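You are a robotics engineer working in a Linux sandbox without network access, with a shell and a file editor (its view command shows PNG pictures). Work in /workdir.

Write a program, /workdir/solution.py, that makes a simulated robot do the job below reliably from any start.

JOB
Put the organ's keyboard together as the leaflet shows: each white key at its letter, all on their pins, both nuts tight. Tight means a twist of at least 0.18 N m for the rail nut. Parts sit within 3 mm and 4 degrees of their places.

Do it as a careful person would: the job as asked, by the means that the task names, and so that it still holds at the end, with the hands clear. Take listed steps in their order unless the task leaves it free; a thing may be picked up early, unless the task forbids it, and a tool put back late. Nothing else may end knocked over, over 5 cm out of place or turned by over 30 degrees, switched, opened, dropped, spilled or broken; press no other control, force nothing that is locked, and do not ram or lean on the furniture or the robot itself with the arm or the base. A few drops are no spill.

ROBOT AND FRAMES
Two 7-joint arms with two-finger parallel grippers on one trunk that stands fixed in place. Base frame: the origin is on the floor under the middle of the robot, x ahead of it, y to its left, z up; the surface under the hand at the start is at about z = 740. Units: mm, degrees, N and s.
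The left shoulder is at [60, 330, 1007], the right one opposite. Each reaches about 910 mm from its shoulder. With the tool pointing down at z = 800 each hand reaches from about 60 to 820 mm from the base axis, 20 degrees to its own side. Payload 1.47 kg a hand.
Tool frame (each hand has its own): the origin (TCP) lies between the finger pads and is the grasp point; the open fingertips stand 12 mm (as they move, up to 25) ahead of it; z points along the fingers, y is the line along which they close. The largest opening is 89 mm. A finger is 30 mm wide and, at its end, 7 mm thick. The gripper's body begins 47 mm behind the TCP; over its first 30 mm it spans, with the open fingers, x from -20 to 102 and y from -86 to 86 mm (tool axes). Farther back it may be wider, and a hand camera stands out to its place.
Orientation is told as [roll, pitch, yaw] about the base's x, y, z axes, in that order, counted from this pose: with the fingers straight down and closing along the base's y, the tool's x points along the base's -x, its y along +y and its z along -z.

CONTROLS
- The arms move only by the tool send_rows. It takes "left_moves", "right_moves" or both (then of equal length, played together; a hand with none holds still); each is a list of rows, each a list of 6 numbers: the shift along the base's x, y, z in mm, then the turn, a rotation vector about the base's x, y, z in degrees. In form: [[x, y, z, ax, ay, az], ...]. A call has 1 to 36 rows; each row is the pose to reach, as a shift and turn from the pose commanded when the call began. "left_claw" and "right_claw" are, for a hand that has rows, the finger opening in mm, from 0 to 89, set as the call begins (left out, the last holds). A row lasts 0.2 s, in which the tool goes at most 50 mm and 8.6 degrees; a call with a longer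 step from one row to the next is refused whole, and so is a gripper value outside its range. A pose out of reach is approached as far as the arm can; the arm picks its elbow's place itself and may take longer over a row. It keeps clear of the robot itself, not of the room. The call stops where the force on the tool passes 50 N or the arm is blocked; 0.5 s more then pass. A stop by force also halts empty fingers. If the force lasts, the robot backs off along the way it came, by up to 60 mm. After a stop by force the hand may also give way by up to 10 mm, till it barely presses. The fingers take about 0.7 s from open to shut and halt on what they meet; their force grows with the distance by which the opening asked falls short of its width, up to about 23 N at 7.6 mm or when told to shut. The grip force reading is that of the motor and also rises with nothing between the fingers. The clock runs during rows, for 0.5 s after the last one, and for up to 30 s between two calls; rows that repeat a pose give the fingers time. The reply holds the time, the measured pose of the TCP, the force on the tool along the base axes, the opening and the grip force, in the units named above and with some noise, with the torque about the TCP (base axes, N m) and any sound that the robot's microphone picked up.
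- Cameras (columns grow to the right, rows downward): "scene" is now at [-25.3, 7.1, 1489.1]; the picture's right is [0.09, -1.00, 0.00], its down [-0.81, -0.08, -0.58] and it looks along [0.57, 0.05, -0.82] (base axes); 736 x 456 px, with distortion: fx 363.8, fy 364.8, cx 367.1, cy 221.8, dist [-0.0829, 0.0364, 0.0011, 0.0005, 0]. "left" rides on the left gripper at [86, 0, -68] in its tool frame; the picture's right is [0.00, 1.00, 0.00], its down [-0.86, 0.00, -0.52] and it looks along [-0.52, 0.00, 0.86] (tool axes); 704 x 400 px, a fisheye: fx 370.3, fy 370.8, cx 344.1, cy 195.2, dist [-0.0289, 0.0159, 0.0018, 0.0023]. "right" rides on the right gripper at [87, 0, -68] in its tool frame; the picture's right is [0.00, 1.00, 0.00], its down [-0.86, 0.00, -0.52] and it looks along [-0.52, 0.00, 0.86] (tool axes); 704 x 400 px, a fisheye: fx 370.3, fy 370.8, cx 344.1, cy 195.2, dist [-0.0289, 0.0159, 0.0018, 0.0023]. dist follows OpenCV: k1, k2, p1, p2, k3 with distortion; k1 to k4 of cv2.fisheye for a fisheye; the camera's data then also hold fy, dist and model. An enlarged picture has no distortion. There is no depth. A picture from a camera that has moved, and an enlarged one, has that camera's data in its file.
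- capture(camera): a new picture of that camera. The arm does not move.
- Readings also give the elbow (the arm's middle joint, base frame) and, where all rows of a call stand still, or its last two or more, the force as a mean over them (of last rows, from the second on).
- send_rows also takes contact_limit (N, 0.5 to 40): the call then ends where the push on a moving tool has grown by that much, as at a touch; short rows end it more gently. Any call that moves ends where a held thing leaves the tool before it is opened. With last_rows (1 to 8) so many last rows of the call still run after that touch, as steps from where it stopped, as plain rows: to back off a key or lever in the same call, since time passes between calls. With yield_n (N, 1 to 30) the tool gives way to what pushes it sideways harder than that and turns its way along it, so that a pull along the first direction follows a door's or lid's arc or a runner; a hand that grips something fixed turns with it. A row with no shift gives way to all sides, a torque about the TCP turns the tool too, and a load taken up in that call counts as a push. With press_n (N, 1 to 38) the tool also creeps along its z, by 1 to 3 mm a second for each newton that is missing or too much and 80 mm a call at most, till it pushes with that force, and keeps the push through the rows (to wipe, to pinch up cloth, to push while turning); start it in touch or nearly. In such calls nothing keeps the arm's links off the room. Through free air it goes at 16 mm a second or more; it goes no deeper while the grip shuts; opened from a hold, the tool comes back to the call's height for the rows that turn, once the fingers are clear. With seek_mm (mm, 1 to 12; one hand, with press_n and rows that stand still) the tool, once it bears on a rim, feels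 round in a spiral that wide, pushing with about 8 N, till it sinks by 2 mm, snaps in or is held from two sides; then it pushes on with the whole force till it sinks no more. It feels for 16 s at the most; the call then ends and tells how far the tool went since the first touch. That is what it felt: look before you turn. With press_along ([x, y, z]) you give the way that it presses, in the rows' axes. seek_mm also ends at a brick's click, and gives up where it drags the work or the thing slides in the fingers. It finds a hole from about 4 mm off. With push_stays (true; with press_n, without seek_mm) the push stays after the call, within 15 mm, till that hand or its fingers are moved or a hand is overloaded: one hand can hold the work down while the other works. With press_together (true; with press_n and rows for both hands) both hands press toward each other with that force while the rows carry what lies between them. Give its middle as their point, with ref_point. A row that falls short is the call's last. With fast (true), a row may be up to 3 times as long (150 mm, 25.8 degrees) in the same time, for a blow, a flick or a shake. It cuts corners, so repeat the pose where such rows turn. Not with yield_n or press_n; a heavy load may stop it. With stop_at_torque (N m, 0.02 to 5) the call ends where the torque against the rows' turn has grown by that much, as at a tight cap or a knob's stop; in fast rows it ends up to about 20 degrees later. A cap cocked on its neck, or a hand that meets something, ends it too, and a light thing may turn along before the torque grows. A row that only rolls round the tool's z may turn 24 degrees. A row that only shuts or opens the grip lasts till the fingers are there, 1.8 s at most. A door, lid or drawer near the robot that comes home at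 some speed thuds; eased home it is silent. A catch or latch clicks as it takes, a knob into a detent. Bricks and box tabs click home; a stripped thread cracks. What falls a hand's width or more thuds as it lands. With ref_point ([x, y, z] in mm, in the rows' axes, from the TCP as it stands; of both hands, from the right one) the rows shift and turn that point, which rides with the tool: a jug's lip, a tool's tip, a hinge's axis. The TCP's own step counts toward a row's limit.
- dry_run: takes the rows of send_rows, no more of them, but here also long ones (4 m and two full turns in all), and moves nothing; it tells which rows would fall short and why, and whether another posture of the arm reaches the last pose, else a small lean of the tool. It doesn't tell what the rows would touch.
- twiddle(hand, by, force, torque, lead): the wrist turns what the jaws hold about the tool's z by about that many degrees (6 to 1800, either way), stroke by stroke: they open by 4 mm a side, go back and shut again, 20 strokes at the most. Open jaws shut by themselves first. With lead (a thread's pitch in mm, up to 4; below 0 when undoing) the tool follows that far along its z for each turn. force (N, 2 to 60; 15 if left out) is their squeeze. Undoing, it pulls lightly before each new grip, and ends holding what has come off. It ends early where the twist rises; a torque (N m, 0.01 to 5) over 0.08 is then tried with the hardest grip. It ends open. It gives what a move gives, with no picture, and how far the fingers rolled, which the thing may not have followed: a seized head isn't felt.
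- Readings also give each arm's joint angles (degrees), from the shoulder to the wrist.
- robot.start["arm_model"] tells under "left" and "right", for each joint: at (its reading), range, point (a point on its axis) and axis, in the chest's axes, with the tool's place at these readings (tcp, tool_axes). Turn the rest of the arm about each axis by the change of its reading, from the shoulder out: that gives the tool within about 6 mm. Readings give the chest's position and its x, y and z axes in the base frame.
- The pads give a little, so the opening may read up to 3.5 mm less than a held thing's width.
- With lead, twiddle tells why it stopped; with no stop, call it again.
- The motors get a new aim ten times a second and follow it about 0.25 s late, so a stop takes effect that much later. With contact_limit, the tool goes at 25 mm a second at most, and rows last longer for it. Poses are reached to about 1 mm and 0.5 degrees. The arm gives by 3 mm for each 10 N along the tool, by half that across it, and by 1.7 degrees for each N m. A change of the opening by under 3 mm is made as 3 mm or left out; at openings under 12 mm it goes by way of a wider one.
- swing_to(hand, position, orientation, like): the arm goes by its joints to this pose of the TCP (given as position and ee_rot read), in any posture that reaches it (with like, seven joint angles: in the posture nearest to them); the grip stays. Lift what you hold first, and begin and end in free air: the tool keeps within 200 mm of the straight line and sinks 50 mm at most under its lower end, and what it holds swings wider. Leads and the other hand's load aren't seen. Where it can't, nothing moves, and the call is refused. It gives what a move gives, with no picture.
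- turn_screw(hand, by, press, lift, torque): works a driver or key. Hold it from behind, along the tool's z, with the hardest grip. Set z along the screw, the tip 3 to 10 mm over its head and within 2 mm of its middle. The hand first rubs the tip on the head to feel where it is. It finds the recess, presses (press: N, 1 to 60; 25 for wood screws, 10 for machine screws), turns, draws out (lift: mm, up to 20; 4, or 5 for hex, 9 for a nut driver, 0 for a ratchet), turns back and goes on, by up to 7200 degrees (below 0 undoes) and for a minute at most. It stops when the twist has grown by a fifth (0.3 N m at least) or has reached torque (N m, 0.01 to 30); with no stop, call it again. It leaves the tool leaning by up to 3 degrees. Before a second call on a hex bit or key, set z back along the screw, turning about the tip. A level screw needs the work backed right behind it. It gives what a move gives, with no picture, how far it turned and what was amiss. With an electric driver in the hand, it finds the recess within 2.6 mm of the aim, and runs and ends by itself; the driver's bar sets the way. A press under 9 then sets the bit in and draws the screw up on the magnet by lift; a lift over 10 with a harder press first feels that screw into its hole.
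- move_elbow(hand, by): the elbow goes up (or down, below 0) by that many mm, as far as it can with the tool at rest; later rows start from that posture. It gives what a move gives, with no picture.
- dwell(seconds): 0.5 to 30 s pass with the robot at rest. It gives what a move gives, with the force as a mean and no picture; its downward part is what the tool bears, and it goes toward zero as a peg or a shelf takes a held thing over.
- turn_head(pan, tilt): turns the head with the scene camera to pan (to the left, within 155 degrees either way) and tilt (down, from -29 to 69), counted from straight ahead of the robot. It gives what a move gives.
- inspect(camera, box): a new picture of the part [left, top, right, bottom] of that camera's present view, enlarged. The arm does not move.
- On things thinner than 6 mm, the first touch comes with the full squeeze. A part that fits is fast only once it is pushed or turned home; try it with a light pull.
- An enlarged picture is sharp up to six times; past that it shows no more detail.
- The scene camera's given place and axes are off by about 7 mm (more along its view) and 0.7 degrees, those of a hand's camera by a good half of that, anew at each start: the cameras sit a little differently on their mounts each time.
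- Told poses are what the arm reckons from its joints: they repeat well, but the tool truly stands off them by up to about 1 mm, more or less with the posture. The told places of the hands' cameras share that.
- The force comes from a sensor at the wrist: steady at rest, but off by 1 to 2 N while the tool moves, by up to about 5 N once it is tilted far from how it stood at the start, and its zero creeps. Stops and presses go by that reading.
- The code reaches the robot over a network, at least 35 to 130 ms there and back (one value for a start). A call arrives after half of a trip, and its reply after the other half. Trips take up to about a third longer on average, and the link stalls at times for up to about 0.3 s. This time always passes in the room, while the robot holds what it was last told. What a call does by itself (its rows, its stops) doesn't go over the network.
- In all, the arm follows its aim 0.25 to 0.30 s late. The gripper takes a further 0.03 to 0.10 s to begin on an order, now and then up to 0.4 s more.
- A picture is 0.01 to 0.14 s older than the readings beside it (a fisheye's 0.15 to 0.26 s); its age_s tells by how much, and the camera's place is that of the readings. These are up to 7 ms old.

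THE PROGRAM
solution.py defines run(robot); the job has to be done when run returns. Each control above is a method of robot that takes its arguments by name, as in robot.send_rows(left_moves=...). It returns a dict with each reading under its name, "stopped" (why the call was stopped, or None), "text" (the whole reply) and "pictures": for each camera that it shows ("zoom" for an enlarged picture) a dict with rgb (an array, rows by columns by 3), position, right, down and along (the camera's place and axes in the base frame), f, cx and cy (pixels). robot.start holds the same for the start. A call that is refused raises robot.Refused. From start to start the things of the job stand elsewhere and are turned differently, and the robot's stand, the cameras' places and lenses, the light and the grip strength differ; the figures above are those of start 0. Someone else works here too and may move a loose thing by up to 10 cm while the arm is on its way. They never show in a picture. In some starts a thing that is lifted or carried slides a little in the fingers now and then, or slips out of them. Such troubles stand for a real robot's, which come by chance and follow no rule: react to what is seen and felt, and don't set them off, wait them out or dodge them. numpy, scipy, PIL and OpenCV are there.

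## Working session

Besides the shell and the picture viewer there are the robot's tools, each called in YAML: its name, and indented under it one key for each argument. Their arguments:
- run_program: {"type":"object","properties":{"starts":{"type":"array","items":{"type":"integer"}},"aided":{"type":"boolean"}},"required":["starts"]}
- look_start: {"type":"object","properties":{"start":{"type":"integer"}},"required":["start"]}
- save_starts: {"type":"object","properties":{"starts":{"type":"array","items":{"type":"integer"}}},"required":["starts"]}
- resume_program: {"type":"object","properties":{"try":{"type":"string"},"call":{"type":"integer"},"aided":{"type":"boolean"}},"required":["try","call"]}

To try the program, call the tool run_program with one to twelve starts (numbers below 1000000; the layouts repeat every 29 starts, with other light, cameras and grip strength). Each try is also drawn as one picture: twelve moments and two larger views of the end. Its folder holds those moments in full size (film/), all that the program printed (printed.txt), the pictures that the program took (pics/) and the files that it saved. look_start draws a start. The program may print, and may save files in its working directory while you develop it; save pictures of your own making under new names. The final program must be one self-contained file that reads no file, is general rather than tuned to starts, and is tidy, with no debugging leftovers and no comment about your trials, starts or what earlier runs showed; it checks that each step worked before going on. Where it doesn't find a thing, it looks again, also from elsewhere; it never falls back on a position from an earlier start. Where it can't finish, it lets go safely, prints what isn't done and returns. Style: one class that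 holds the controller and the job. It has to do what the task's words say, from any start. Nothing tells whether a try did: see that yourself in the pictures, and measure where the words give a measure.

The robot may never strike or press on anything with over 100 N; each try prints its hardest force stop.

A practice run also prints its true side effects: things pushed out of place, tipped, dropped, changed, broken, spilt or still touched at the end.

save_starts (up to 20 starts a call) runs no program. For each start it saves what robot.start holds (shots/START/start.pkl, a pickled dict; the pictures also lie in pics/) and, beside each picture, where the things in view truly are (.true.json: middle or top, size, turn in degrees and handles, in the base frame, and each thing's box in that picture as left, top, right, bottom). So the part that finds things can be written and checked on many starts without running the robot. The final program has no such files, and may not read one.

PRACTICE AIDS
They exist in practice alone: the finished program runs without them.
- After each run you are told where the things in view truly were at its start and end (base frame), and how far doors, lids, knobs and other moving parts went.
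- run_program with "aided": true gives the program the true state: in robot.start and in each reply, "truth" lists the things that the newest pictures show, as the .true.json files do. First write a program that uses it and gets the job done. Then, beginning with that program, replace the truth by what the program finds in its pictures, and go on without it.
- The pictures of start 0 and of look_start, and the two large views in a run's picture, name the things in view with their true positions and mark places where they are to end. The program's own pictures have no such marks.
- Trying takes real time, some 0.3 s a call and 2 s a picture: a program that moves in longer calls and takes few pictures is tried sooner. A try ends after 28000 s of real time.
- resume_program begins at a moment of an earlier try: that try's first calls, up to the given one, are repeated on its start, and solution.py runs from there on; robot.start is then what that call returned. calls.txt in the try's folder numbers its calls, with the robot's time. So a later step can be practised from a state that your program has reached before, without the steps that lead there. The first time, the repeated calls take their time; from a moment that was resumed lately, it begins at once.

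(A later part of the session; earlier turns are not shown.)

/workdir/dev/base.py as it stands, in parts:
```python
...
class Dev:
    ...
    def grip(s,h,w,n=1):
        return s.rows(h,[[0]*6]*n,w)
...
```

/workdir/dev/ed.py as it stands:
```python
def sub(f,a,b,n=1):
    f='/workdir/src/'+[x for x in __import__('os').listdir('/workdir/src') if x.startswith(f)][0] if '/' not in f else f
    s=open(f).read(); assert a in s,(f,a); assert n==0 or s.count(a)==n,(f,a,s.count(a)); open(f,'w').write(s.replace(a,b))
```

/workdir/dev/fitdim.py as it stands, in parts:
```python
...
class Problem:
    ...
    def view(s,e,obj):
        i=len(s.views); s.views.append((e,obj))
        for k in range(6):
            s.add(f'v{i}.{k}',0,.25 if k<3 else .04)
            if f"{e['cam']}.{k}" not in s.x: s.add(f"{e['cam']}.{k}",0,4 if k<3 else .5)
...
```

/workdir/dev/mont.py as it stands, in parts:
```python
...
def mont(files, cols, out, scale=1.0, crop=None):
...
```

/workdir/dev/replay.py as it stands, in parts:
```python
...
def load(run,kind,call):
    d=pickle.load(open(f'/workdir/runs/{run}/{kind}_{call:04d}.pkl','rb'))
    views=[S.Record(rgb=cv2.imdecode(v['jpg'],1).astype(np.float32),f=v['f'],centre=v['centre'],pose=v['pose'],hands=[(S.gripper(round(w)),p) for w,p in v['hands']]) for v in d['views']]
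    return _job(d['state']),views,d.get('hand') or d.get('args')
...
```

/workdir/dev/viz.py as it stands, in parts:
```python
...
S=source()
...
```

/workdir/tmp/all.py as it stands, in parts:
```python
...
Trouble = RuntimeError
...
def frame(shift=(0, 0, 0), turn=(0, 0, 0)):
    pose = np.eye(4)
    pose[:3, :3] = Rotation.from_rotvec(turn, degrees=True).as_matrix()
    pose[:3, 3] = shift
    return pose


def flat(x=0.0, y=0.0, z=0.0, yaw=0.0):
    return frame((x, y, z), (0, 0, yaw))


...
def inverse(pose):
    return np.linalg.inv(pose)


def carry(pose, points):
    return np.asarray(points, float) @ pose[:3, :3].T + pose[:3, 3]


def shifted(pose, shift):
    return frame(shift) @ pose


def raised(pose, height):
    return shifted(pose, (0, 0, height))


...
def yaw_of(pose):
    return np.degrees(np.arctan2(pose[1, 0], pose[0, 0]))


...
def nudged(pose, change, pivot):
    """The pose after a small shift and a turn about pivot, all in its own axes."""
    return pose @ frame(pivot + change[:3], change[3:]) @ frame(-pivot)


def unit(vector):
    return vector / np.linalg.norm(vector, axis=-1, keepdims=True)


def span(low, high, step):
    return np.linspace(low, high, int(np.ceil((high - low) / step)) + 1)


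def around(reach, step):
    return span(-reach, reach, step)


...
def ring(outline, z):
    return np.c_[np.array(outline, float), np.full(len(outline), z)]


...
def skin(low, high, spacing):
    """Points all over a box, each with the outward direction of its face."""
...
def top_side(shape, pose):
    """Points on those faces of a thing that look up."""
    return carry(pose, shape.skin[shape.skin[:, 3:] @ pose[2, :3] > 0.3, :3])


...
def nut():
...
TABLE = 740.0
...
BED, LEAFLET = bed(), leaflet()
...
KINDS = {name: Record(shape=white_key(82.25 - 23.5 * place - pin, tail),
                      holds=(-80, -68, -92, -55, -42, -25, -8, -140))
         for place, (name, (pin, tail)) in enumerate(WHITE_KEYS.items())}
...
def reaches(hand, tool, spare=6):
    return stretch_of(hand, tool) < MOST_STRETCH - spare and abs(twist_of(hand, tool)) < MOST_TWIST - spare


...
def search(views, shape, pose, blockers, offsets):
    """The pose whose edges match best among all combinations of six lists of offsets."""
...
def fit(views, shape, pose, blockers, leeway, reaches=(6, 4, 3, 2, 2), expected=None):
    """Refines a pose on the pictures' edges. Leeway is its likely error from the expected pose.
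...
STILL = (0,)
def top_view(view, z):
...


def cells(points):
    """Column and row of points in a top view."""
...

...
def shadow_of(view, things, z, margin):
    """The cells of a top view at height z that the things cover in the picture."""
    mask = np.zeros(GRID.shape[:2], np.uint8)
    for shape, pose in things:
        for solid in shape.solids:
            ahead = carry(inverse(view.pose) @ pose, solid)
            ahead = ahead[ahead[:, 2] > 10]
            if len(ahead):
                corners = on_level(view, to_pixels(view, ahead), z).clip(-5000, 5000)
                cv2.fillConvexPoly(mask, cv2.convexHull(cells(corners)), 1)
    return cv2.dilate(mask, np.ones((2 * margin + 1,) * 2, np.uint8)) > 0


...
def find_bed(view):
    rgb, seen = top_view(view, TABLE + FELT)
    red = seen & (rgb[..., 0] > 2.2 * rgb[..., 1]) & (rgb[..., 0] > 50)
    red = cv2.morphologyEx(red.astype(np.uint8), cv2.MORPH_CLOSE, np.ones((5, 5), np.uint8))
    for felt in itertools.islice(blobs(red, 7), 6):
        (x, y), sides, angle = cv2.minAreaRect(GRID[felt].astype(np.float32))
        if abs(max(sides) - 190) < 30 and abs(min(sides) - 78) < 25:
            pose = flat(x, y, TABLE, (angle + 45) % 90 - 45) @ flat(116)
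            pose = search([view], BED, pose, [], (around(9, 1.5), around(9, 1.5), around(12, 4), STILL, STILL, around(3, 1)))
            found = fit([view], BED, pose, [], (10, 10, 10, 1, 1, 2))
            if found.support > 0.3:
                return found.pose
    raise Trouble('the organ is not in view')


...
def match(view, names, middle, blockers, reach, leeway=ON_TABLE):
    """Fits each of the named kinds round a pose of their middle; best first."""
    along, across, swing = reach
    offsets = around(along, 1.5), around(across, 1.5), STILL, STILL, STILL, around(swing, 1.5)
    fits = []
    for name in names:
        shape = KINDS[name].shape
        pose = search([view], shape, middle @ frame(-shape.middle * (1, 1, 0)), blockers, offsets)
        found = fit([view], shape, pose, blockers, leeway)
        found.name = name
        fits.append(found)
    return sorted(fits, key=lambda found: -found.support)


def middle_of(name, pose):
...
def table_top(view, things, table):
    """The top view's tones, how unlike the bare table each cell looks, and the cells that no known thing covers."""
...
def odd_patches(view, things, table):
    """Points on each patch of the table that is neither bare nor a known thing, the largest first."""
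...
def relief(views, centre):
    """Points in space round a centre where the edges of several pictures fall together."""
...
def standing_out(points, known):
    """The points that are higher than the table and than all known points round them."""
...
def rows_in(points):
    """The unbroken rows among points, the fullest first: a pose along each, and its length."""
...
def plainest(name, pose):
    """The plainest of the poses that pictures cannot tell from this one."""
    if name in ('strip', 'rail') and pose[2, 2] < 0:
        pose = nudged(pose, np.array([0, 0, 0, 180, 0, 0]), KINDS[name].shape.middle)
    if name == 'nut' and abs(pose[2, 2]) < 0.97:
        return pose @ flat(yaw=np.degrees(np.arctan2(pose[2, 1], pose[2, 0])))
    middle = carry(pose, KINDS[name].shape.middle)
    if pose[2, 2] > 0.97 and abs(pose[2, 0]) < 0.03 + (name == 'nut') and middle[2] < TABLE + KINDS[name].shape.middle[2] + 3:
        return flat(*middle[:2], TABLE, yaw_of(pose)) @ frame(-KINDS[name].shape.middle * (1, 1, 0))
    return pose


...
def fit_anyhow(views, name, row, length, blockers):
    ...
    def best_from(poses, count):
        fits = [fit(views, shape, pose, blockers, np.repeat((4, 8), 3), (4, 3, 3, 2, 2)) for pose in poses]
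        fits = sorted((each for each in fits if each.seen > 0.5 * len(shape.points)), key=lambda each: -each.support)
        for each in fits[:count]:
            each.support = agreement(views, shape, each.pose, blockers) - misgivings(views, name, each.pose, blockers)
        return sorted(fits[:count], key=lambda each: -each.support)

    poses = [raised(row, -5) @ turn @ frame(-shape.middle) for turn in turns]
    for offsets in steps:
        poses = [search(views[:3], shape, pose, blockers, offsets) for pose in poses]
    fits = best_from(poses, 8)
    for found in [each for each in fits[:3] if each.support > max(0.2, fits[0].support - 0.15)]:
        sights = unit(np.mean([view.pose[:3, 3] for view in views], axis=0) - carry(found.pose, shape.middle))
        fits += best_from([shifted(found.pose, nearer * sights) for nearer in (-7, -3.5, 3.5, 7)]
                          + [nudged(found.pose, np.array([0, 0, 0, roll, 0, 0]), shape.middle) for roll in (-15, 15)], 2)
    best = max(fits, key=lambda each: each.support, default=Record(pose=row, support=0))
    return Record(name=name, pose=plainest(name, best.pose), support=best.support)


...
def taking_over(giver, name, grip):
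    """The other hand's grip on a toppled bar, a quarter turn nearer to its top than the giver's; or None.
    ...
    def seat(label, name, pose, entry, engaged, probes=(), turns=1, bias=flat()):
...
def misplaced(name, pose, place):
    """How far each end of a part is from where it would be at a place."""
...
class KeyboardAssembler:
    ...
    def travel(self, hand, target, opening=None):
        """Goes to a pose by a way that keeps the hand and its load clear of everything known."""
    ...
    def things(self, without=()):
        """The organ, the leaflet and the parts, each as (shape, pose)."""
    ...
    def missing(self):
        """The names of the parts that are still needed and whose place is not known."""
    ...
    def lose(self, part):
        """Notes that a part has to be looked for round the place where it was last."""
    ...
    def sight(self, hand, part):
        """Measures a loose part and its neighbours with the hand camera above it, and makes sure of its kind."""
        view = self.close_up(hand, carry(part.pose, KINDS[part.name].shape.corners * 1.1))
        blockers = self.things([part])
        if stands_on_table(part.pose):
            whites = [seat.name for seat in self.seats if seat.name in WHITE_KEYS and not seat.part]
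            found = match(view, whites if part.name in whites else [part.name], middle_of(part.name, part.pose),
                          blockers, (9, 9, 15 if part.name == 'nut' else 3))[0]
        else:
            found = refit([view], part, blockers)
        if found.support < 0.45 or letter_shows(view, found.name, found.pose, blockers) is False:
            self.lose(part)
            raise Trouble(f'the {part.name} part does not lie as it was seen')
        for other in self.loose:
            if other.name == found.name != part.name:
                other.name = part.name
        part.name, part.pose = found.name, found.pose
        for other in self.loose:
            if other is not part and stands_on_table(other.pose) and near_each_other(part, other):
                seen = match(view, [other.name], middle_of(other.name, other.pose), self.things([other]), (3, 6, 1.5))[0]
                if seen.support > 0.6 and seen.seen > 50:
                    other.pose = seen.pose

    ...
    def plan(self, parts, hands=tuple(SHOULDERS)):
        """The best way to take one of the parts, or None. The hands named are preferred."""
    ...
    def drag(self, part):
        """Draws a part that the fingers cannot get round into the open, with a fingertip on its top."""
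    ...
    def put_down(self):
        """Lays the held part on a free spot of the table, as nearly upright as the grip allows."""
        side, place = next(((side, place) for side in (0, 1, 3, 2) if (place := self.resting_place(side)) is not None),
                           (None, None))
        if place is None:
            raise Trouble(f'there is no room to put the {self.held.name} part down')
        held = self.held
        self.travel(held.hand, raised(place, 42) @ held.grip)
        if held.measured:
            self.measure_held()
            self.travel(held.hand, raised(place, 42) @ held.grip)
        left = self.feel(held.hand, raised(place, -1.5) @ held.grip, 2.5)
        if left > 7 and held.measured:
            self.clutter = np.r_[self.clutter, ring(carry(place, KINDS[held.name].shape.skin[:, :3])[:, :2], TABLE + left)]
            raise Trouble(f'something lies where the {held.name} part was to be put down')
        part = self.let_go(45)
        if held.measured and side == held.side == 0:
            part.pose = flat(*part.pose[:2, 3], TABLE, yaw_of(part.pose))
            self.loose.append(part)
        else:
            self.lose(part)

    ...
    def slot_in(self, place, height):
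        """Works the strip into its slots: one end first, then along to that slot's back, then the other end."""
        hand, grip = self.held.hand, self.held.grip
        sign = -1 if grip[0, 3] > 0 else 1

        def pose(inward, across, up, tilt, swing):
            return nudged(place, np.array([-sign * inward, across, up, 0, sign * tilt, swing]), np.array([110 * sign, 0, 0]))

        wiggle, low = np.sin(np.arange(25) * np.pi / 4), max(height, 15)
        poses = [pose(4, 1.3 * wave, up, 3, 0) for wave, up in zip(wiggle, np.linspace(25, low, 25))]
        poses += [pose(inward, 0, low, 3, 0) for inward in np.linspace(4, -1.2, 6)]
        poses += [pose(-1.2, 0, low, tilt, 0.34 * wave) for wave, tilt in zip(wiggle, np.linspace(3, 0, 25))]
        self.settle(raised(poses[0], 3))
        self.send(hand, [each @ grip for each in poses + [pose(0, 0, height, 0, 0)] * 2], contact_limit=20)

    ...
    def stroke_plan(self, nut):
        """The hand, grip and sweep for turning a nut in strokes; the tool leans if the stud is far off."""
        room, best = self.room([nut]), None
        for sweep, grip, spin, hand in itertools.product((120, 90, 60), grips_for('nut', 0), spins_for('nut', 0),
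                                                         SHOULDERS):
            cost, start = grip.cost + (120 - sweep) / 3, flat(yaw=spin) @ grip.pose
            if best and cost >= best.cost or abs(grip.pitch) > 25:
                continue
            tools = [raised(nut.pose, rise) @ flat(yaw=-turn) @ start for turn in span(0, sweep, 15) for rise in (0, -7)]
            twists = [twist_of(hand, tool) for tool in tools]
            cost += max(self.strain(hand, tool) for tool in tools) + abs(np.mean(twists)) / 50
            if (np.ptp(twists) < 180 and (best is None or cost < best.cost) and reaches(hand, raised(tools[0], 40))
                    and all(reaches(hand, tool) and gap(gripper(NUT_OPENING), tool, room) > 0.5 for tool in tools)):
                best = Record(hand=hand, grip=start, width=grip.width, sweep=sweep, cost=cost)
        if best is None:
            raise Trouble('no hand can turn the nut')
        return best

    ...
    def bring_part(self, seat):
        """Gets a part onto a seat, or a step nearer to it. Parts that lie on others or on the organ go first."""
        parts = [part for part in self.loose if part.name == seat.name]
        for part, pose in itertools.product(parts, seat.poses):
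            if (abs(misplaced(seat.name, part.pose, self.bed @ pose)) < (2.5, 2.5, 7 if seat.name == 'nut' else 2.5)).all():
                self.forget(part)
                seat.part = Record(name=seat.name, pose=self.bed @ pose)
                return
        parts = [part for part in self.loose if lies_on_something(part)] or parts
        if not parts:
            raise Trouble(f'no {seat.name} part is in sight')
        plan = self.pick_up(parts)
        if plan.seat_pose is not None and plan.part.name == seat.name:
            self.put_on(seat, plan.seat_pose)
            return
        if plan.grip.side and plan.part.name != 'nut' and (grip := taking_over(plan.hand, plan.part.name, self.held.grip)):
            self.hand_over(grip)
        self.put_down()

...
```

```bash
cd /workdir/dev; cat s5.py; echo ----; cat replay.py; echo ----; cat tail.py; echo ---; cat build.py; echo ---; cat n3.py; nproc; free -g
```

```text
from replay import *
import re
old=S.fit_anyhow
def fa(*a):
    r=old(*a); log.append((round(a[3]),round(float(r.support),2))); return r
S.fit_anyhow=fa
for run in sys.argv[1:]:
  lines={int(l[1:l.index(' ')]):l.split('found ')[1].strip() for l in open(f'/workdir/runs/{run}/log.txt') if 'SCAN' in l}
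  for call,was in lines.items():
    if 1000<call<1270: continue
    j,views,(centre,)=load(run,'scan',call); log=[]; t=time.time()
    if not j.missing(): continue
    b=S.find_stray(views,j.missing(),S.relief(views,centre),j.things(),j.table)
    print(run[4:],call,log,b and (b.name,S.centre_of(b).round().astype(int).tolist(),b.pose[2,:3].round(1).tolist(),round(float(b.support),2)),f'{time.time()-t:.0f}s | was',was.replace(' missing []',''),flush=True)
----
from viz import *
def _job(state):
    job=S.KeyboardAssembler.__new__(S.KeyboardAssembler); job.__dict__.update(state); return job
def load(run,kind,call):
    d=pickle.load(open(f'/workdir/runs/{run}/{kind}_{call:04d}.pkl','rb'))
    views=[S.Record(rgb=cv2.imdecode(v['jpg'],1).astype(np.float32),f=v['f'],centre=v['centre'],pose=v['pose'],hands=[(S.gripper(round(w)),p) for w,p in v['hands']]) for v in d['views']]
    return _job(d['state']),views,d.get('hand') or d.get('args')
def state(run,call): return _job(pickle.load(open(f'/workdir/runs/{run}/state_{call:04d}.pkl','rb')))
----


# ======== development harness ========
import pickle, time, base64, zlib, traceback
np.set_printoptions(precision=1, suppress=True, linewidth=200)
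DEV = Record(calls=0, t0=time.time(), job=None, fits=[])
_fit = fit
def fit(views, shape, pose, blockers, *a, **k):
    r = _fit(views, shape, pose, blockers, *a, **k)
    if len(views) == 1 and getattr(views[0], 'tag', None): DEV.fits.append((views[0], shape, Record(**vars(r)), blockers))
    return r
def _name(shape):
    return 'bed' if shape is BED else next((n for n, k in KINDS.items() if k.shape is shape), '?')
def _flush():
    if not DEV.fits: return
    view = DEV.fits[0][0]; best = {}
    for v, s, r, b in DEV.fits:
        k = tuple((carry(r.pose, s.middle)[:2] // 30).tolist())
        if k not in best or r.support > best[k][1].support: best[k] = (s, r, b)
    print('   fit', view.tag, ' '.join(f'{_name(s)}:{r.support:.2f}' for v, s, r, b in DEV.fits))
    im = np.ascontiguousarray((255 * (view.rgb / 255) ** .75).astype(np.uint8)[..., ::-1])
    for k, (s, r, b) in best.items():
        for u in project(view, carry(r.pose, visible_edges(view, s, r.pose, b)[0])): cv2.circle(im, (int(u[0] + .5), int(u[1] + .5)), 1, (255, 255, 0) if s is BED else (0, 255, 0), -1)
    cv2.imwrite(f'fit_{view.tag}.jpg', im, [cv2.IMWRITE_JPEG_QUALITY, 88]); DEV.fits = []
class Spy:
    def __init__(s, robot): s.r = robot; s.start = robot.start; s.Refused = robot.Refused
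    def __getattr__(s, name):
        def call(**k):
            _flush(); DEV.calls += 1
            r = getattr(s.r, name)(**k)
            if r.get('stopped') and 'as much as was asked' not in r['stopped'] and 'torque' not in r['stopped']: print('   STOP', DEV.calls, r['t'], r['stopped'][:90], r['left_position'], r['right_position'])
            if name in ('move_elbow', 'swing_to'): print('   ', name, DEV.calls, k['hand'], _j(DEV.job, k['hand']), '->', np.round(r[k['hand'] + '_joint angles']).astype(int).tolist())
            for line in r.get('text', '').split('\n'):
                if any(w in line for w in ('thud', 'crack', 'click', 'hear')): print('   HEARD', DEV.calls, line[:120])
            return r
        return call
def _wrap(name, show):
    old = getattr(KeyboardAssembler, name)
    def new(self, *a, **k):
        DEV.before = self.held and self.held.grip
        r = old(self, *a, **k)
        text = show(self, r, *a, **k)
        if text is not None: print(f'[{DEV.calls} t={self.reading["t"]:.0f} real={time.time() - DEV.t0:.0f}] {name}: {text}')
        return r
    setattr(KeyboardAssembler, name, new)
def _light(self):
    s = {k: v for k, v in self.__dict__.items() if k not in ('robot', 'leads')}
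    s['reading'] = {k: v for k, v in s['reading'].items() if k not in ('pictures', 'truth', 'arm_model')}
    s['lenses'] = {c: {k: v for k, v in p.items() if k != 'rgb'} for c, p in s['lenses'].items()}
    return s
def _small(view): return dict(jpg=cv2.imencode('.png', view.rgb.astype(np.uint8))[1], f=view.f, centre=view.centre, pose=view.pose, hands=[(2 * s.solids[0][:, 1].min(), p) for s, p in view.hands])
def _tag(self, view, hand, points):
    view.tag = f'{DEV.calls:04d}'; pickle.dump(dict(state=_light(self), hand=hand, views=[_small(view)]), open(f'view_{view.tag}.pkl', 'wb'))
def _keep(kind):
    def keep(self, views, *a):
        DEV.views = views = views if isinstance(views, list) else [views]
        pickle.dump(dict(state=_light(self), args=a, views=[_small(v) for v in views]), open(f'{kind}_{DEV.calls:04d}.pkl', 'wb'))
    return keep
def _j(self, h): return np.round(self.reading[h + '_joint angles']).astype(int).tolist()
def _p(p): return f'{p.name}{centre_of(p).round().astype(int).tolist()}' + ('' if stands_on_table(p.pose) else f'up{p.pose[2, :3]}') + f'{getattr(p, "support", 0):.2f}'
def _scanned(self, r, centre):
    ims = []
    for view in DEV.views[:2]:
        im = np.ascontiguousarray((255 * (view.rgb / 255) ** .65).astype(np.uint8)[..., ::-1])
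        for p in self.loose:
            s = KINDS[p.name].shape
            for u in project(view, carry(p.pose, visible_edges(view, s, p.pose, self.things([p]))[0])): im[int(u[1] + .5), int(u[0] + .5)] = (0, 255, 0)
        ims.append(im[60:620])
    cv2.imwrite(f'scan_{DEV.calls:04d}.jpg', np.hstack(ims), [cv2.IMWRITE_JPEG_QUALITY, 92])
    new = [p for p in self.loose if not hasattr(p, 'old')]
    for p in new: p.old = 1
    return f'SCAN {centre[:2].round()} found ' + ' '.join(_p(p) for p in new if hasattr(p, 'support')) + f' missing {self.missing()}'
def _bearings(s, r):
    for p in s.loose: p.old = 1
    return ' '.join(_p(p) for p in s.loose) + f' clutter {len(s.clutter)} missing {s.missing()}'
_wrap('close_up', _tag); _wrap('look_down_on', _keep('scan')); _wrap('overview', _keep('survey')); _wrap('scan', _scanned); _wrap('get_bearings', _bearings)
_wrap('calibrate', lambda s, r, h: f'{h} bed {r} mount {s.mount[h][:3, 3]} {turn_of(s.mount[h])}')
_wrap('pick_up', lambda s, p, *a: f'{p.part.name} {p.hand} side {p.grip.side} hold {p.grip.hold} pitch {p.grip.pitch} open {p.opening} twist {twist_of(p.hand, p.tool):.0f} direct {p.seat_pose is not None} dw {s.held.width - p.grip.width:.1f} {_j(s, p.hand)}')
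_wrap('measure_held', lambda s, r, *a: f'{step_between(inverse(DEV.before), inverse(s.held.grip))}')
_wrap('settle', lambda s, r, place: f'{misplaced(s.held.name, s.held_pose(), place).ravel()}')
_wrap('feel', lambda s, r, h, t, l: f'left {r:.1f} F {s.reading[h + "_force"]} stop {bool(s.reading["stopped"])}' if s.held or s.reading['stopped'] else None)
_wrap('bed_in', lambda s, r, *a: f'{step_between(s.bed, r)}')
_wrap('height_at', lambda s, r, *a: f'{r:.1f}')
_wrap('stroke', lambda s, r, p, *a: None if r is None else f'RESIST {r:.0f} of {p.sweep}')
_wrap('hand_over', lambda s, r, g: f'HANDED to {s.held.hand} side {s.held.side} hold {g.hold} {_j(s, "left")} {_j(s, "right")}')
_wrap('put_down', lambda s, r: f'PUT {_p(s.loose[-1]) if not s.lost else s.lost[-1]}')
_wrap('drag', lambda s, r, p: f'DRAG {_p(p)}')
_wrap('let_go', lambda s, r, *a: next((f'{misplaced(r.name, r.pose, x.part.pose).ravel()}' for x in s.seats if x.part and not x.done), None))
_old_recover = KeyboardAssembler.recover
def _recover(self):
    pickle.dump(_light(self), open(f'state_{DEV.calls:04d}.pkl', 'wb')); print(f'--- {next(s for s in self.seats if not s.done).label} (call {DEV.calls})')
    return _old_recover(self)
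KeyboardAssembler.recover = _recover
def run(robot):
    import builtins; log = open('log.txt', 'w', buffering=1); global print
    print = lambda *a: builtins.print(*a, file=log)
    spy = Spy(robot)
    if RESUME is None: job = KeyboardAssembler(spy)
    else:
        job = KeyboardAssembler.__new__(KeyboardAssembler); job.__dict__.update(pickle.loads(zlib.decompress(base64.b64decode(RESUME)))); job.robot = spy
        DEV.calls = RESUME_CALL; job.get_bearings = lambda: None; job.leads = job.look_around()
        globals()['_light'] = (lambda f: lambda s: {k: v for k, v in f(s).items() if k != 'get_bearings'})(_light)
    DEV.job = job
    try: (EXTRA or type(job).run)(job)
    except Exception: print(traceback.format_exc(limit=-4)); builtins.print(traceback.format_exc(limit=-1))
    finally: _flush(); print('END', DEV.calls, f'real={time.time() - DEV.t0:.0f}')
EXTRA = None
---
"build.py final | dev [RUN CALL] [extra.py]"
import sys,glob,base64,zlib
src=''.join(open(f).read() for f in sorted(glob.glob('/workdir/src/*.py')))
if sys.argv[1]=='dev':
    a=[x for x in sys.argv[2:] if not x.endswith('.py')]
    src+=open('/workdir/dev/tail.py').read()
    if a: src+=f"RESUME={base64.b64encode(zlib.compress(open(f'/workdir/runs/{a[0]}/state_{int(a[1]):04d}.pkl','rb').read()))!r}\nRESUME_CALL={int(a[1])}\n"
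    else: src+='RESUME=None\n'
    for x in sys.argv[2:]:
        if x.endswith('.py'): src+=open(x).read()
open('/workdir/solution.py','w').write(src); compile(src,'solution.py','exec')
---
from replay import *
ims=[]
for run,call,at in (('027_start10',934,(728,8,756)),('027_start10',913,(854,61,756)),('027_start10',950,(987,-30,751)),('027_start10',1273,(1011,-36,751)),('027_start10',610,(471,37,757))):
    j,views,(centre,)=load(run,'scan',call); at=np.array(at,float)
    for v in views[:2]:
        c=S.project(v,at).astype(int); im=cv2.copyMakeBorder(bgr(v,.7),200,200,200,200,0); cv2.circle(im,(c+200).tolist(),22,(0,255,0),1)
        if call==610:
            P=S.standing_out(S.relief(views,centre),np.concatenate([S.top_side(*t) for t in j.things()]))
            for u in S.project(v,P): im[int(u[1])+200,int(u[0])+200]=(0,0,255)
        ims.append(cv2.resize(im[c[1]+110:c[1]+290,c[0]+110:c[0]+290],None,fx=1.7,fy=1.7))
mont(ims[::2]+ims[1::2],5,'/workdir/tmp/a.jpg')
2
               total        used        free      shared  buff/cache   available
Mem:               3           0           3           0           0           3
Swap:              0           0           0
```

```bash
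cd /workdir; ls runs | tail -20; ls runs/027_start10 | head -80; ls runs/027_start6 | grep scan_; ls runs/02[56]* | grep -E "scan_.*pkl|:"
```

```text
020_start16
020_start17
020_start2
020_start4
020_start5
021_start3
021_start7
022_start17
022_start3
022_start8
022_start9
023_start0
024_start0
025_start0
026_start16
026_start17
026_start3
026_start4
027_start10
027_start6
calls.txt
film
film.png
fit_0015.jpg
fit_0017.jpg
fit_0019.jpg
fit_0021.jpg
fit_0026.jpg
fit_0028.jpg
fit_0030.jpg
fit_0032.jpg
fit_0037.jpg
fit_0042.jpg
fit_0044.jpg
fit_0050.jpg
fit_0060.jpg
fit_0065.jpg
fit_0079.jpg
fit_0084.jpg
fit_0086.jpg
fit_0094.jpg
fit_0098.jpg
fit_0117.jpg
fit_0122.jpg
fit_0124.jpg
fit_0132.jpg
fit_0137.jpg
fit_0148.jpg
fit_0153.jpg
fit_0155.jpg
fit_0161.jpg
fit_0171.jpg
fit_0176.jpg
fit_0178.jpg
fit_0180.jpg
fit_0187.jpg
fit_0197.jpg
fit_0202.jpg
fit_0204.jpg
fit_0209.jpg
fit_0219.jpg
fit_0224.jpg
fit_0227.jpg
fit_0232.jpg
fit_0246.jpg
fit_0251.jpg
fit_0268.jpg
fit_0273.jpg
fit_0275.jpg
fit_0283.jpg
fit_0288.jpg
fit_0310.jpg
fit_0315.jpg
fit_0317.jpg
fit_0325.jpg
fit_0330.jpg
fit_0341.jpg
fit_0363.jpg
fit_0368.jpg
fit_0370.jpg
fit_0382.jpg
fit_0392.jpg
fit_0397.jpg
fit_0399.jpg
fit_0407.jpg
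fit_0417.jpg
fit_0422.jpg
fit_0424.jpg
fit_0431.jpg
fit_0441.jpg
fit_0446.jpg
fit_0448.jpg
fit_0457.jpg
fit_0467.jpg
fit_0472.jpg
fit_0485.jpg
fit_0490.jpg
fit_0492.jpg
fit_0499.jpg
fit_0509.jpg
scan_0081.jpg
scan_0081.pkl
scan_0220.jpg
scan_0220.pkl
scan_0371.jpg
scan_0371.pkl
scan_0458.jpg
scan_0458.pkl
scan_0473.jpg
scan_0473.pkl
scan_0536.jpg
scan_0536.pkl
scan_0608.jpg
scan_0608.pkl
scan_0631.jpg
scan_0631.pkl
scan_0656.jpg
scan_0656.pkl
scan_0678.jpg
scan_0678.pkl
scan_0752.jpg
scan_0752.pkl
scan_0877.jpg
scan_0877.pkl
scan_0898.jpg
scan_0898.pkl
scan_0917.jpg
scan_0917.pkl
scan_0925.jpg
scan_0925.pkl
scan_0933.jpg
scan_0933.pkl
scan_0952.jpg
scan_0952.pkl
runs/025_start0:
scan_0107.pkl
scan_0304.pkl
scan_0520.pkl
runs/026_start16:
scan_0075.pkl
scan_0283.pkl
scan_0467.pkl
scan_0543.pkl
scan_0593.pkl
runs/026_start17:
scan_0127.pkl
scan_0195.pkl
scan_0303.pkl
scan_0345.pkl
scan_0365.pkl
scan_0423.pkl
scan_0559.pkl
scan_0683.pkl
runs/026_start3:
scan_0445.pkl
scan_0507.pkl
runs/026_start4:
scan_0329.pkl
scan_0661.pkl
scan_0673.pkl
scan_0685.pkl
```

```bash
cd /workdir/dev; cat > t1.py <<'EOF'
from replay import *
j,views,(centre,)=load('027_start10','scan',610)
print(j.missing(), centre)
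known=np.concatenate([S.top_side(*t) for t in j.things()])
P=S.standing_out(S.relief(views,centre),known); print(len(P))
print([(r[:3,3].round(),round(l)) for r,l in S.rows_in(P)])
for p in S.odd_patches(views[0],j.things(),j.table): print(len(p),p.mean(0).round(),[(r[:3,3].round(),round(l)) for r,l in S.rows_in(p)][:2])
top=S.table_top(views[0],j.things(),j.table)
c=S.cells(np.array([471,37])); s=np.s_[c[1]-40:c[1]+40,c[0]-40:c[0]+40]
ims=[cv2.resize(cv2.cvtColor((np.clip(a[s],0,1)*255).astype(np.uint8),cv2.COLOR_GRAY2BGR),None,fx=4,fy=4,interpolation=cv2.INTER_NEAREST) for a in (top.foreign,top.free*1.0,top.light/2+.5,top.warmth+.5)]
mont(ims,4,'/workdir/tmp/a.jpg')
EOF
python3 t1.py
```

```text
['black'] [534.22  48.15 740.  ]
206
[(array([476.,   7., 758.]), 41)]
```

View /workdir/tmp/a.jpg

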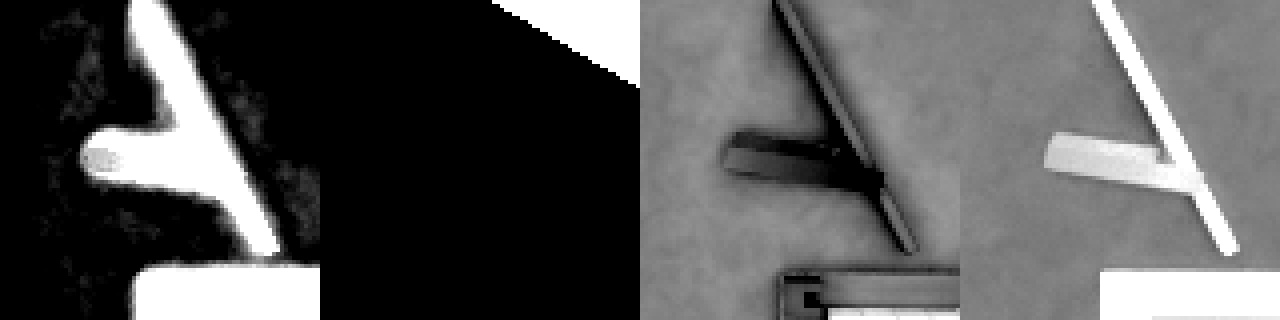

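```bash
cd /workdir/dev; cat > t1.py <<'EOF'
from replay import *
j,views,(centre,)=load('027_start10','scan',610)
v=views[0]
for shape,pose in v.hands:
    print([int(S.shadow_of(v,[(S.Record(solids=[s]),pose)],S.PART_LEVEL,2)[S.top_view(v,756)[1]].sum()) for s in shape.solids])
print(S.top_view(v,756)[1].sum())
EOF
python3 t1.py
```

```text
[590, 1223, 1832, 1542, 575, 1241, 3034, 3192, 3082, 21435, 0, 0]
[0, 0, 0, 0, 0, 0, 0, 0, 0, 0, 0, 0]
36214
```

```bash
cd /workdir/dev; python3 - <<'EOF'
from ed import sub
sub('d_f',"""            ahead = carry(inverse(view.pose) @ pose, solid)
            ahead = ahead[ahead[:, 2] > 10]
            if len(ahead):
""","""            local = carry(inverse(view.pose) @ pose, solid)
            ahead, houses_camera = local[local[:, 2] > 10], np.linalg.norm(local.mean(0)) < 30
            if len(ahead) and not houses_camera:
""")
sub('d_s',"""        fits = sorted((each for each in fits if each.seen > 0.5 * len(shape.points)), key=lambda each: -each.support)
""","""        fits = sorted((each for each in fits if each.seen > least_seen), key=lambda each: -each.support)
""")
sub('d_s',"""    shape = KINDS[name].shape
    if name == 'nut':
        turns = [flat(yaw=yaw)""","""    shape = KINDS[name].shape
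    least_seen = (1.3 if name == 'nut' else 0.5) * len(shape.points)
    if name == 'nut':
        turns = [flat(yaw=yaw)""")
EOF
(timeout 560 python3 s5.py 027_start10 > /workdir/tmp/s10.txt 2>&1 &) ; timeout 560 python3 s5.py 027_start6 > /workdir/tmp/s6.txt 2>&1; sleep 5; cat /workdir/tmp/s10.txt /workdir/tmp/s6.txt
```

```text
start10 77 [(173, 0.73)] ('D', [634, 200, 770], [-0.0, -0.0, -1.0], 0.73) 20s | was D[634, 200, 770]up[ 0. -0. -1.]0.73
start10 112 [(178, 0.67), (168, 0.67)] ('D', [421, -120, 750], [-0.0, 1.0, -0.1], 0.67) 38s | was D[421, -120, 750]up[-0.   1.  -0.1]0.67
start10 266 [(170, 0.68), (108, 0.26)] ('A', [622, 93, 770], [-0.0, 0.0, -1.0], 0.68) 35s | was A[622, 93, 770]up[-0.  0. -1.]0.68
start10 305 [(178, 0.68), (166, 0.68)] ('A', [420, -121, 750], [-0.0, 1.0, 0.0], 0.68) 37s | was A[420, -121, 750]up[-0.  1.  0.]0.68
start10 358 [(178, 0.86)] ('A', [421, -132, 749], [0.0, 0.0, 1.0], 0.86) 19s | was A[421, -132, 749]0.86
start10 483 [(115, 0.75)] ('black', [669, 197, 794], [0.0, -0.0, 1.0], 0.75) 16s | was black[669, 197, 794]up[ 0. -0.  1.]0.75
start10 590 [(97, 0.68), (74, -0.09)] ('black', [637, 91, 785], [-0.0, -1.0, 0.1], 0.68) 28s | was black[637, 91, 785]up[-0. -1.  0.]0.67
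start10 610 [(97, 0.8)] ('black', [472, 37, 757], [0.2, -1.0, 0.0], 0.8) 14s | was black[471, 37, 757]up[ 0.2 -1.   0. ]0.79
start10 645 [(120, 0.69), (86, 0.68)] ('black', [461, -119, 754], [0.0, 0.0, 1.0], 0.69) 30s | was black[461, -119, 754]0.52
start10 669 [(120, 0.8)] ('black', [443, -116, 746], [0.0, -1.0, -0.0], 0.8) 16s | was black[443, -116, 746]up[ 0. -1. -0.]0.80
start10 743 [(220, 0.8)] ('strip', [491, 111, 745], [0.0, -1.0, 0.0], 0.8) 6s | was strip[491, 111, 745]up[0. 1. 0.]0.80
start10 811 [(230, 0.91)] ('rail', [755, 450, 746], [0.0, 0.0, 1.0], 0.91) 7s | was rail[755, 450, 746]0.91
start10 830 [(130, 0.79)] ('rail', [679, 167, 796], [0.0, 0.0, 1.0], 0.65) 8s | was rail[679, 167, 796]up[-0. -0.  1.]0.79
start10 894 [(25, 0.33), (25, 0.34), (25, 0.27), (25, 0.39), (25, 0.31), (25, 0.12)] None 51s | was missing ['nut']
start10 913 [(25, 0.0), (25, 0.38), (25, -0.44), (25, 0.0), (25, 0.3)] None 21s | was nut[836, 54, 816]up[ 1. -0. -0.]0.56
start10 923 [(25, 0.13)] None 8s | was missing ['nut']
start6 81 [(172, 0.96)] ('D', [569, -2, 767], [0.2, 0.0, 1.0], 0.96) 20s | was D[569, -2, 767]up[0.2 0.  1. ]0.96
start6 220 [(173, 0.74)] ('A', [636, -93, 770], [-0.0, 1.0, -0.0], 0.74) 20s | was A[636, -93, 770]up[-0.  1. -0.]0.74
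start6 371 [(117, 0.68)] ('black', [648, -9, 793], [0.0, -0.0, 1.0], 0.68) 16s | was black[648, -9, 793]up[ 0. -0.  1.]0.68
start6 458 [(116, 0.81)] ('black', [661, -71, 804], [0.0, -0.0, 1.0], 0.81) 15s | was black[661, -71, 804]up[ 0. -0.  1.]0.81
start6 473 [(111, 0.78)] ('black', [661, -56, 794], [0.0, -0.5, 0.8], 0.78) 15s | was black[661, -56, 794]up[ 0.  -0.5  0.8]0.78
start6 536 [(223, 0.8)] ('strip', [473, -47, 745], [0.0, -1.0, 0.1], 0.8) 7s | was strip[473, -47, 745]up[ 0.  -1.   0.1]0.81
start6 608 [(254, 0.9)] ('rail', [751, 296, 746], [0.0, 0.0, 1.0], 0.9) 6s | was rail[751, 296, 746]0.90
start6 631 [(248, 0.8)] ('rail', [722, -72, 793], [0.0, 0.8, 0.5], 0.8) 8s | was rail[723, -72, 792]up[-0.  -0.8  0.5]0.81
start6 656 [(250, 0.75)] ('rail', [462, -119, 749], [-0.0, -1.0, 0.0], 0.75) 8s | was rail[462, -119, 749]up[-0. -1.  0.]0.76
start6 678 [(252, 0.79)] ('rail', [458, -121, 749], [-0.0, -1.0, 0.0], 0.79) 7s | was rail[458, -121, 748]up[-0. -1.  0.]0.79
start6 752 [(25, 0.68), (25, 0.29), (25, 0.28), (25, 0.35), (25, 0.0)] ('nut', [614, 204, 749], [0.0, 0.0, -1.0], 0.68) 34s | was nut[614, 204, 749]up[ 0.  0. -1.]0.69
start6 877 [(25, 0.8)] ('nut', [439, 119, 748], [0.0, 0.0, 1.0], 0.8) 11s | was nut[439, 119, 748]0.80
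start6 898 [(25, 0.41), (25, 0.37), (25, 0.32), (25, 0.84)] ('nut', [702, -139, 791], [0.7, -0.0, 0.7], 0.84) 35s | was missing ['nut']
start6 917 [(25, 0.34), (25, 0.44), (25, 0.78)] ('nut', [702, -139, 791], [0.7, 0.0, 0.7], 0.78) 27s | was missing ['nut']
start6 925 [(25, 0.46), (25, 0.45), (25, -0.01), (25, 0.37), (25, 0.09), (25, 0.25), (25, 0.41)] None 54s | was missing ['nut']
start6 933 [(25, 0.41), (25, 0.07), (25, 0.42), (25, 0.29), (25, 0.0), (25, 0.29), (25, 0.42)] None 54s | was missing ['nut']
start6 952 [(25, 0.39), (25, 0.45), (25, 0.13), (25, 0.17), (25, 0.31), (25, 0.34), (25, 0.43)] None 58s | was missing ['nut']
```

```bash
cd /workdir/dev; tail -n 5 /workdir/tmp/s10.txt; python3 - <<'EOF'
from ed import sub
sub('d_s',"""        if found.support > (best.support if best else 0.48):
            best = found
""","""        if found.support > max(best.support if best else 0, 0.53 if name == 'nut' else 0.48):
            best = found
""")
sub('f_',"""            self.drag(parts[0])
            raise Trouble(f'no hand""","""            try:
                self.drag(parts[0])
            finally:
                self.lose(parts[0])
            raise Trouble(f'no hand""")
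sub('f_',"""        shift = max((each for each in shifts if reaches(plan.hand, shifted(plan.tool, each), 2)), key=merit)
        self.travel(plan.hand, raised(plan.tool, 30), 0)
        self.lose(part)
""","""        shift = max((each for each in shifts if reaches(plan.hand, shifted(plan.tool, each), 2)),
                    key=merit, default=10 * homeward)
        self.travel(plan.hand, raised(plan.tool, 30), 0)
""")
sub('f_',"""            except (Trouble, self.robot.Refused) as trouble:
                print(f'{seat.label}: {trouble}')
""","""            except self.setbacks as trouble:
                print(f'{seat.label}: {trouble}')
""")
sub('f_',"""        except (Trouble, self.robot.Refused) as trouble:
            print(f'Giving up""","""        except self.setbacks as trouble:
            print(f'Giving up""")
sub('f_',"""contextlib.suppress(Trouble, self.robot.Refused)""","""contextlib.suppress(*self.setbacks)""")
sub('f_',"""        self.reading = robot.start
""","""        self.setbacks = Trouble, robot.Refused, ValueError, IndexError, cv2.error
        self.reading = robot.start
""")
EOF
cd /workdir; awk 'length>120{print FILENAME":"FNR": "length}' src/*.py; python3 -m pyflakes --version 2>&1 | head -1; grep -h -B1 -A1 "nut part slipped" runs/0[12]*/log.txt | cut -c1-170 | head -60
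```

```text
start10 894 [(25, 0.33), (25, 0.34), (25, 0.27), (25, 0.39), (25, 0.31), (25, 0.12)] None 51s | was missing ['nut']
start10 913 [(25, 0.0), (25, 0.38), (25, -0.44), (25, 0.0), (25, 0.3)] None 21s | was nut[836, 54, 816]up[ 1. -0. -0.]0.56
start10 923 [(25, 0.13)] None 8s | was missing ['nut']
start10 934 [(25, 0.35), (25, 0.04), (25, 0.0), (25, 0.0), (25, 0.37), (25, 0.21), (25, 0.36), (25, 0.15), (25, 0.12)] None 51s | was missing ['nut']
start10 942 [(25, 0.0), (25, 0.0), (25, 0.0), (25, 0.0), (25, 0.0)] None 4s | was missing ['nut']
src/d_finding.py:71: 125
src/d_strays.py:89: 126
src/d_strays.py:154: 121
src/f_job.py:298: 121
src/f_job.py:630: 123
src/f_job.py:669: 125
src/f_job.py:721: 121
src/f_job.py:780: 124
src/f_job.py:791: 123
python3.13: No module named pyflakes
   STOP 573 1046.1 stopped in row 9 (right hand): the held thing left the tool; the commanded pose is now the [259.2, 329.5, 1237.3] [612.4, -167.1, 817.2]
left nut: the nut part slipped out of the fingers
    swing_to 577 [37, -44, -14, 104, -11, 118, 21] -> [0, -40, 0, 104, 0, 116, 0] [ 0.6 -1.   1.5]
--
   STOP 591 1068.6 stopped in row 5 (right hand): the held thing left the tool; the commanded pose is now the [259.2, 329.6, 1237.2] [673.1, -186.9, 810.5]
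left nut: the nut part slipped out of the fingers
[602 t=1076 real=1304] take_stock: nut[920, -260]0.91 nut[674, -185]0.79 clutter 146
--
   STOP 625 1128.6 stopped in row 15 (left hand): the held thing left the tool; the commanded pose is now the [723.2, 161.1, 866.6] [260.3, -330.1, 1236.9]
left nut: the nut part slipped out of the fingers
[636 t=1136 real=1365] take_stock: nut[920, -260]0.92 nut[607, 312]0.83 clutter 125
--
   STOP 440 786.7 stopped in row 8 (right hand): the held thing left the tool; the commanded pose is now the [260.3, 330.0, 1237.0] [515.1, -136.9, 815.8]
left nut: the nut part slipped out of the fingers
[451 t=793 real=984] take_stock: nut[572, -150]0.89 clutter 72
--
   STOP 815 1477.0 stopped in row 22 (left hand): the held thing left the tool; the commanded pose is now the [462.4, 121.4, 817.1] [260.1, -329.9, 1236.8]
left nut: the nut part slipped out of the fingers
[826 t=1485 real=1812] take_stock: nut[418, 80]0.74 clutter 106
--
   STOP 510 1049.1 stopped in row 6 (right hand): the held thing left the tool; the commanded pose is now the [260.1, 330.0, 1237.5] [661.5, -396.8, 844.8]
left nut: the nut part slipped out of the fingers
--- left nut (call 511)
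--
   STOP 549 1127.2 stopped in row 4 (right hand): the held thing left the tool; the commanded pose is now the [260.2, 330.5, 1237.2] [844.2, -401.4, 846.1]
left nut: the nut part slipped out of the fingers
--- left nut (call 550)
--
   STOP 651 1267.3 stopped in row 6 (right hand): the held thing left the tool; the commanded pose is now the [260.5, 329.4, 1236.3] [866.1, -305.6, 819.4]
right nut: the nut part slipped out of the fingers
--- right nut (call 652)
--
   HEARD 885 heard: thud
left nut: the nut part slipped out of the fingers
--- left nut (call 886)
--
INJECTED DROP left nut [-73.3  98.1  99.3]
left nut: the nut part slipped out of the fingers
--- left nut (call 741)
--
INJECTED DROP right nut [-44.1 -81.  104.3]
right nut: the nut part slipped out of the fingers
--- right nut (call 890)
```

```bash
cd /workdir/dev; python3 - <<'EOF'
from ed import sub
sub('d_f',"""            pose = search([view], BED, pose, [], (around(9, 1.5), around(9, 1.5), around(12, 4), STILL, STILL, around(3, 1)))
            found = fit([view], BED, pose, [], (10, 10, 10, 1, 1, 2))
""","""            offsets = around(9, 1.5), around(9, 1.5), around(12, 4), STILL, STILL, around(3, 1)
            found = fit([view], BED, search([view], BED, pose, [], offsets), [], (10, 10, 10, 1, 1, 2))
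""")
sub('d_s',"""    if name in ('strip', 'rail') and pose[2, 2] < 0:
        pose = nudged(pose, np.array([0, 0, 0, 180, 0, 0]), KINDS[name].shape.middle)
    if name == 'nut' and abs(pose[2, 2]) < 0.97:
        return pose @ flat(yaw=np.degrees(np.arctan2(pose[2, 1], pose[2, 0])))
    middle = carry(pose, KINDS[name].shape.middle)
    if pose[2, 2] > 0.97 and abs(pose[2, 0]) < 0.03 + (name == 'nut') and middle[2] < TABLE + KINDS[name].shape.middle[2] + 3:
        return flat(*middle[:2], TABLE, yaw_of(pose)) @ frame(-KINDS[name].shape.middle * (1, 1, 0))
    return pose
""","""    middle = KINDS[name].shape.middle
    if name in ('strip', 'rail') and pose[2, 2] < 0:
        pose = rolled(pose, 180, middle)
    if name == 'nut' and abs(pose[2, 2]) < 0.97:
        return pose @ flat(yaw=np.degrees(np.arctan2(pose[2, 1], pose[2, 0])))
    x, y, z = carry(pose, middle)
    if pose[2, 2] > 0.97 and (name == 'nut' or abs(pose[2, 0]) < 0.03) and z < TABLE + middle[2] + 3:
        return flat(x, y, TABLE, yaw_of(pose)) @ frame(-middle * (1, 1, 0))
    return pose
""")
sub('d_s',"""[nudged(found.pose, np.array([0, 0, 0, roll, 0, 0]), shape.middle) for roll in (-15, 15)], 2)""",
"""[rolled(found.pose, roll, shape.middle) for roll in (-15, 15)], 2)""")
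sub('a_',"""def unit(vector):""","""def rolled(pose, angle, pivot):
    return nudged(pose, np.array([0, 0, 0, angle, 0, 0]), pivot)


def unit(vector):""")
sub('f_',"""                seen = match(view, [other.name], middle_of(other.name, other.pose), self.things([other]), (3, 6, 1.5))[0]
""","""                middle = middle_of(other.name, other.pose)
                seen = match(view, [other.name], middle, self.things([other]), (3, 6, 1.5))[0]
""")
sub('f_',"""            self.clutter = np.r_[self.clutter, ring(carry(place, KINDS[held.name].shape.skin[:, :3])[:, :2], TABLE + left)]
""","""            footprint = carry(place, KINDS[held.name].shape.skin[:, :3])[:, :2]
            self.clutter = np.r_[self.clutter, ring(footprint, TABLE + left)]
""")
sub('f_',"""        sign = -1 if grip[0, 3] > 0 else 1

        def pose(inward, across, up, tilt, swing):
            return nudged(place, np.array([-sign * inward, across, up, 0, sign * tilt, swing]), np.array([110 * sign, 0, 0]))
""","""        sign = -1 if grip[0, 3] > 0 else 1
        first_end = np.array([110 * sign, 0, 0])

        def pose(inward, across, up, tilt, swing):
            return nudged(place, np.array([-sign * inward, across, up, 0, sign * tilt, swing]), first_end)
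""")
sub('f_',"""            tools = [raised(nut.pose, rise) @ flat(yaw=-turn) @ start for turn in span(0, sweep, 15) for rise in (0, -7)]
""","""            tools = [nut.pose @ flat(z=rise, yaw=-turn) @ start for turn in span(0, sweep, 15) for rise in (0, -7)]
""")
sub('f_',"""        for part, pose in itertools.product(parts, seat.poses):
            if (abs(misplaced(seat.name, part.pose, self.bed @ pose)) < (2.5, 2.5, 7 if seat.name == 'nut' else 2.5)).all():
""","""        leeway = 2.5, 2.5, 7 if seat.name == 'nut' else 2.5
        for part, pose in itertools.product(parts, seat.poses):
            if (abs(misplaced(seat.name, part.pose, self.bed @ pose)) < leeway).all():
""")
sub('f_',"""        if plan.grip.side and plan.part.name != 'nut' and (grip := taking_over(plan.hand, plan.part.name, self.held.grip)):
""","""        held = self.held
        if held.side and held.name != 'nut' and (grip := taking_over(held.hand, held.name, held.grip)):
""")
EOF
cd /workdir; awk 'length>120{print FILENAME":"FNR": "length}' src/*.py; python3 dev/build.py dev; cd dev; timeout 500 python3 mock.py plain 026_start3 2>&1 | tail -3; cat brief.py
```

```text
== 026_start3 []
C:rp8h-140 D:l E:l F:rp8 G:l A:r B:l wide C:r black:l black:l black:rp8h-72 black:rh-98 black:rh-8,rh-72 strip:l rail:lp16h-25,lh105 nut:r,l nut:rp35,rp8 import sys,re,glob
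for run in [r for a in sys.argv[1:] for r in sorted(glob.glob(f'/workdir/runs/{a}*'))]:
    print('=====',run[14:]); last=shown=prev=None; H=[]; R=[]; tries={}
    for l in open(f'{run}/log.txt'):
        l=l.rstrip(); s=re.sub(r' t=\d+ real=\d+','',l)
        if l.startswith('---'): seat=l; continue
        if 'pick_up:' in l: last=re.sub(r'pick_up: |\[[-\d, ]+\]$','',s); continue
        if 'height_at' in l: H.append(float(l.split()[-1])); continue
        if 'RESIST' in l: R.append(l.split()[-3]); continue
        if 'settle:' in l: tries[last]=tries.get(last,0)+1; continue
        if 'get_bearings' in l:
            if not l.endswith('[]'): print(l[l.index('clutter'):])
            continue
        if l.startswith('[') and not any(w in l for w in ('SCAN','HANDED','PUT','DRAG')) or l.startswith('   fit') or 'move_elbow' in l or 'swing_to' in l or 'left the tool' in l or 'HEARD' in l: continue
        if l==prev: continue
        prev=l
        if last!=shown and not l.startswith('END'): print('  ',last); shown=last
        print(re.sub(r'scan: |put_down: |hand_over: | \[[-\d, ]+\] \[[-\d, ]+\]$| missing \[\]','',s)[:170])
    print('touch',min(H,default=0),max(H,default=0),'resist',*R,'pecks',[(k.split(' side')[0],v) for k,v in tries.items() if v>1])
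```

```bash
cd /workdir; python3 dev/build.py dev; wc -l solution.py; tail -3 solution.py; ls runs | tail -3
```

```text
1983 solution.py
    finally: _flush(); print('END', DEV.calls, f'real={time.time() - DEV.t0:.0f}')
EXTRA = None
RESUME=None
026_start4
027_start10
027_start6
```

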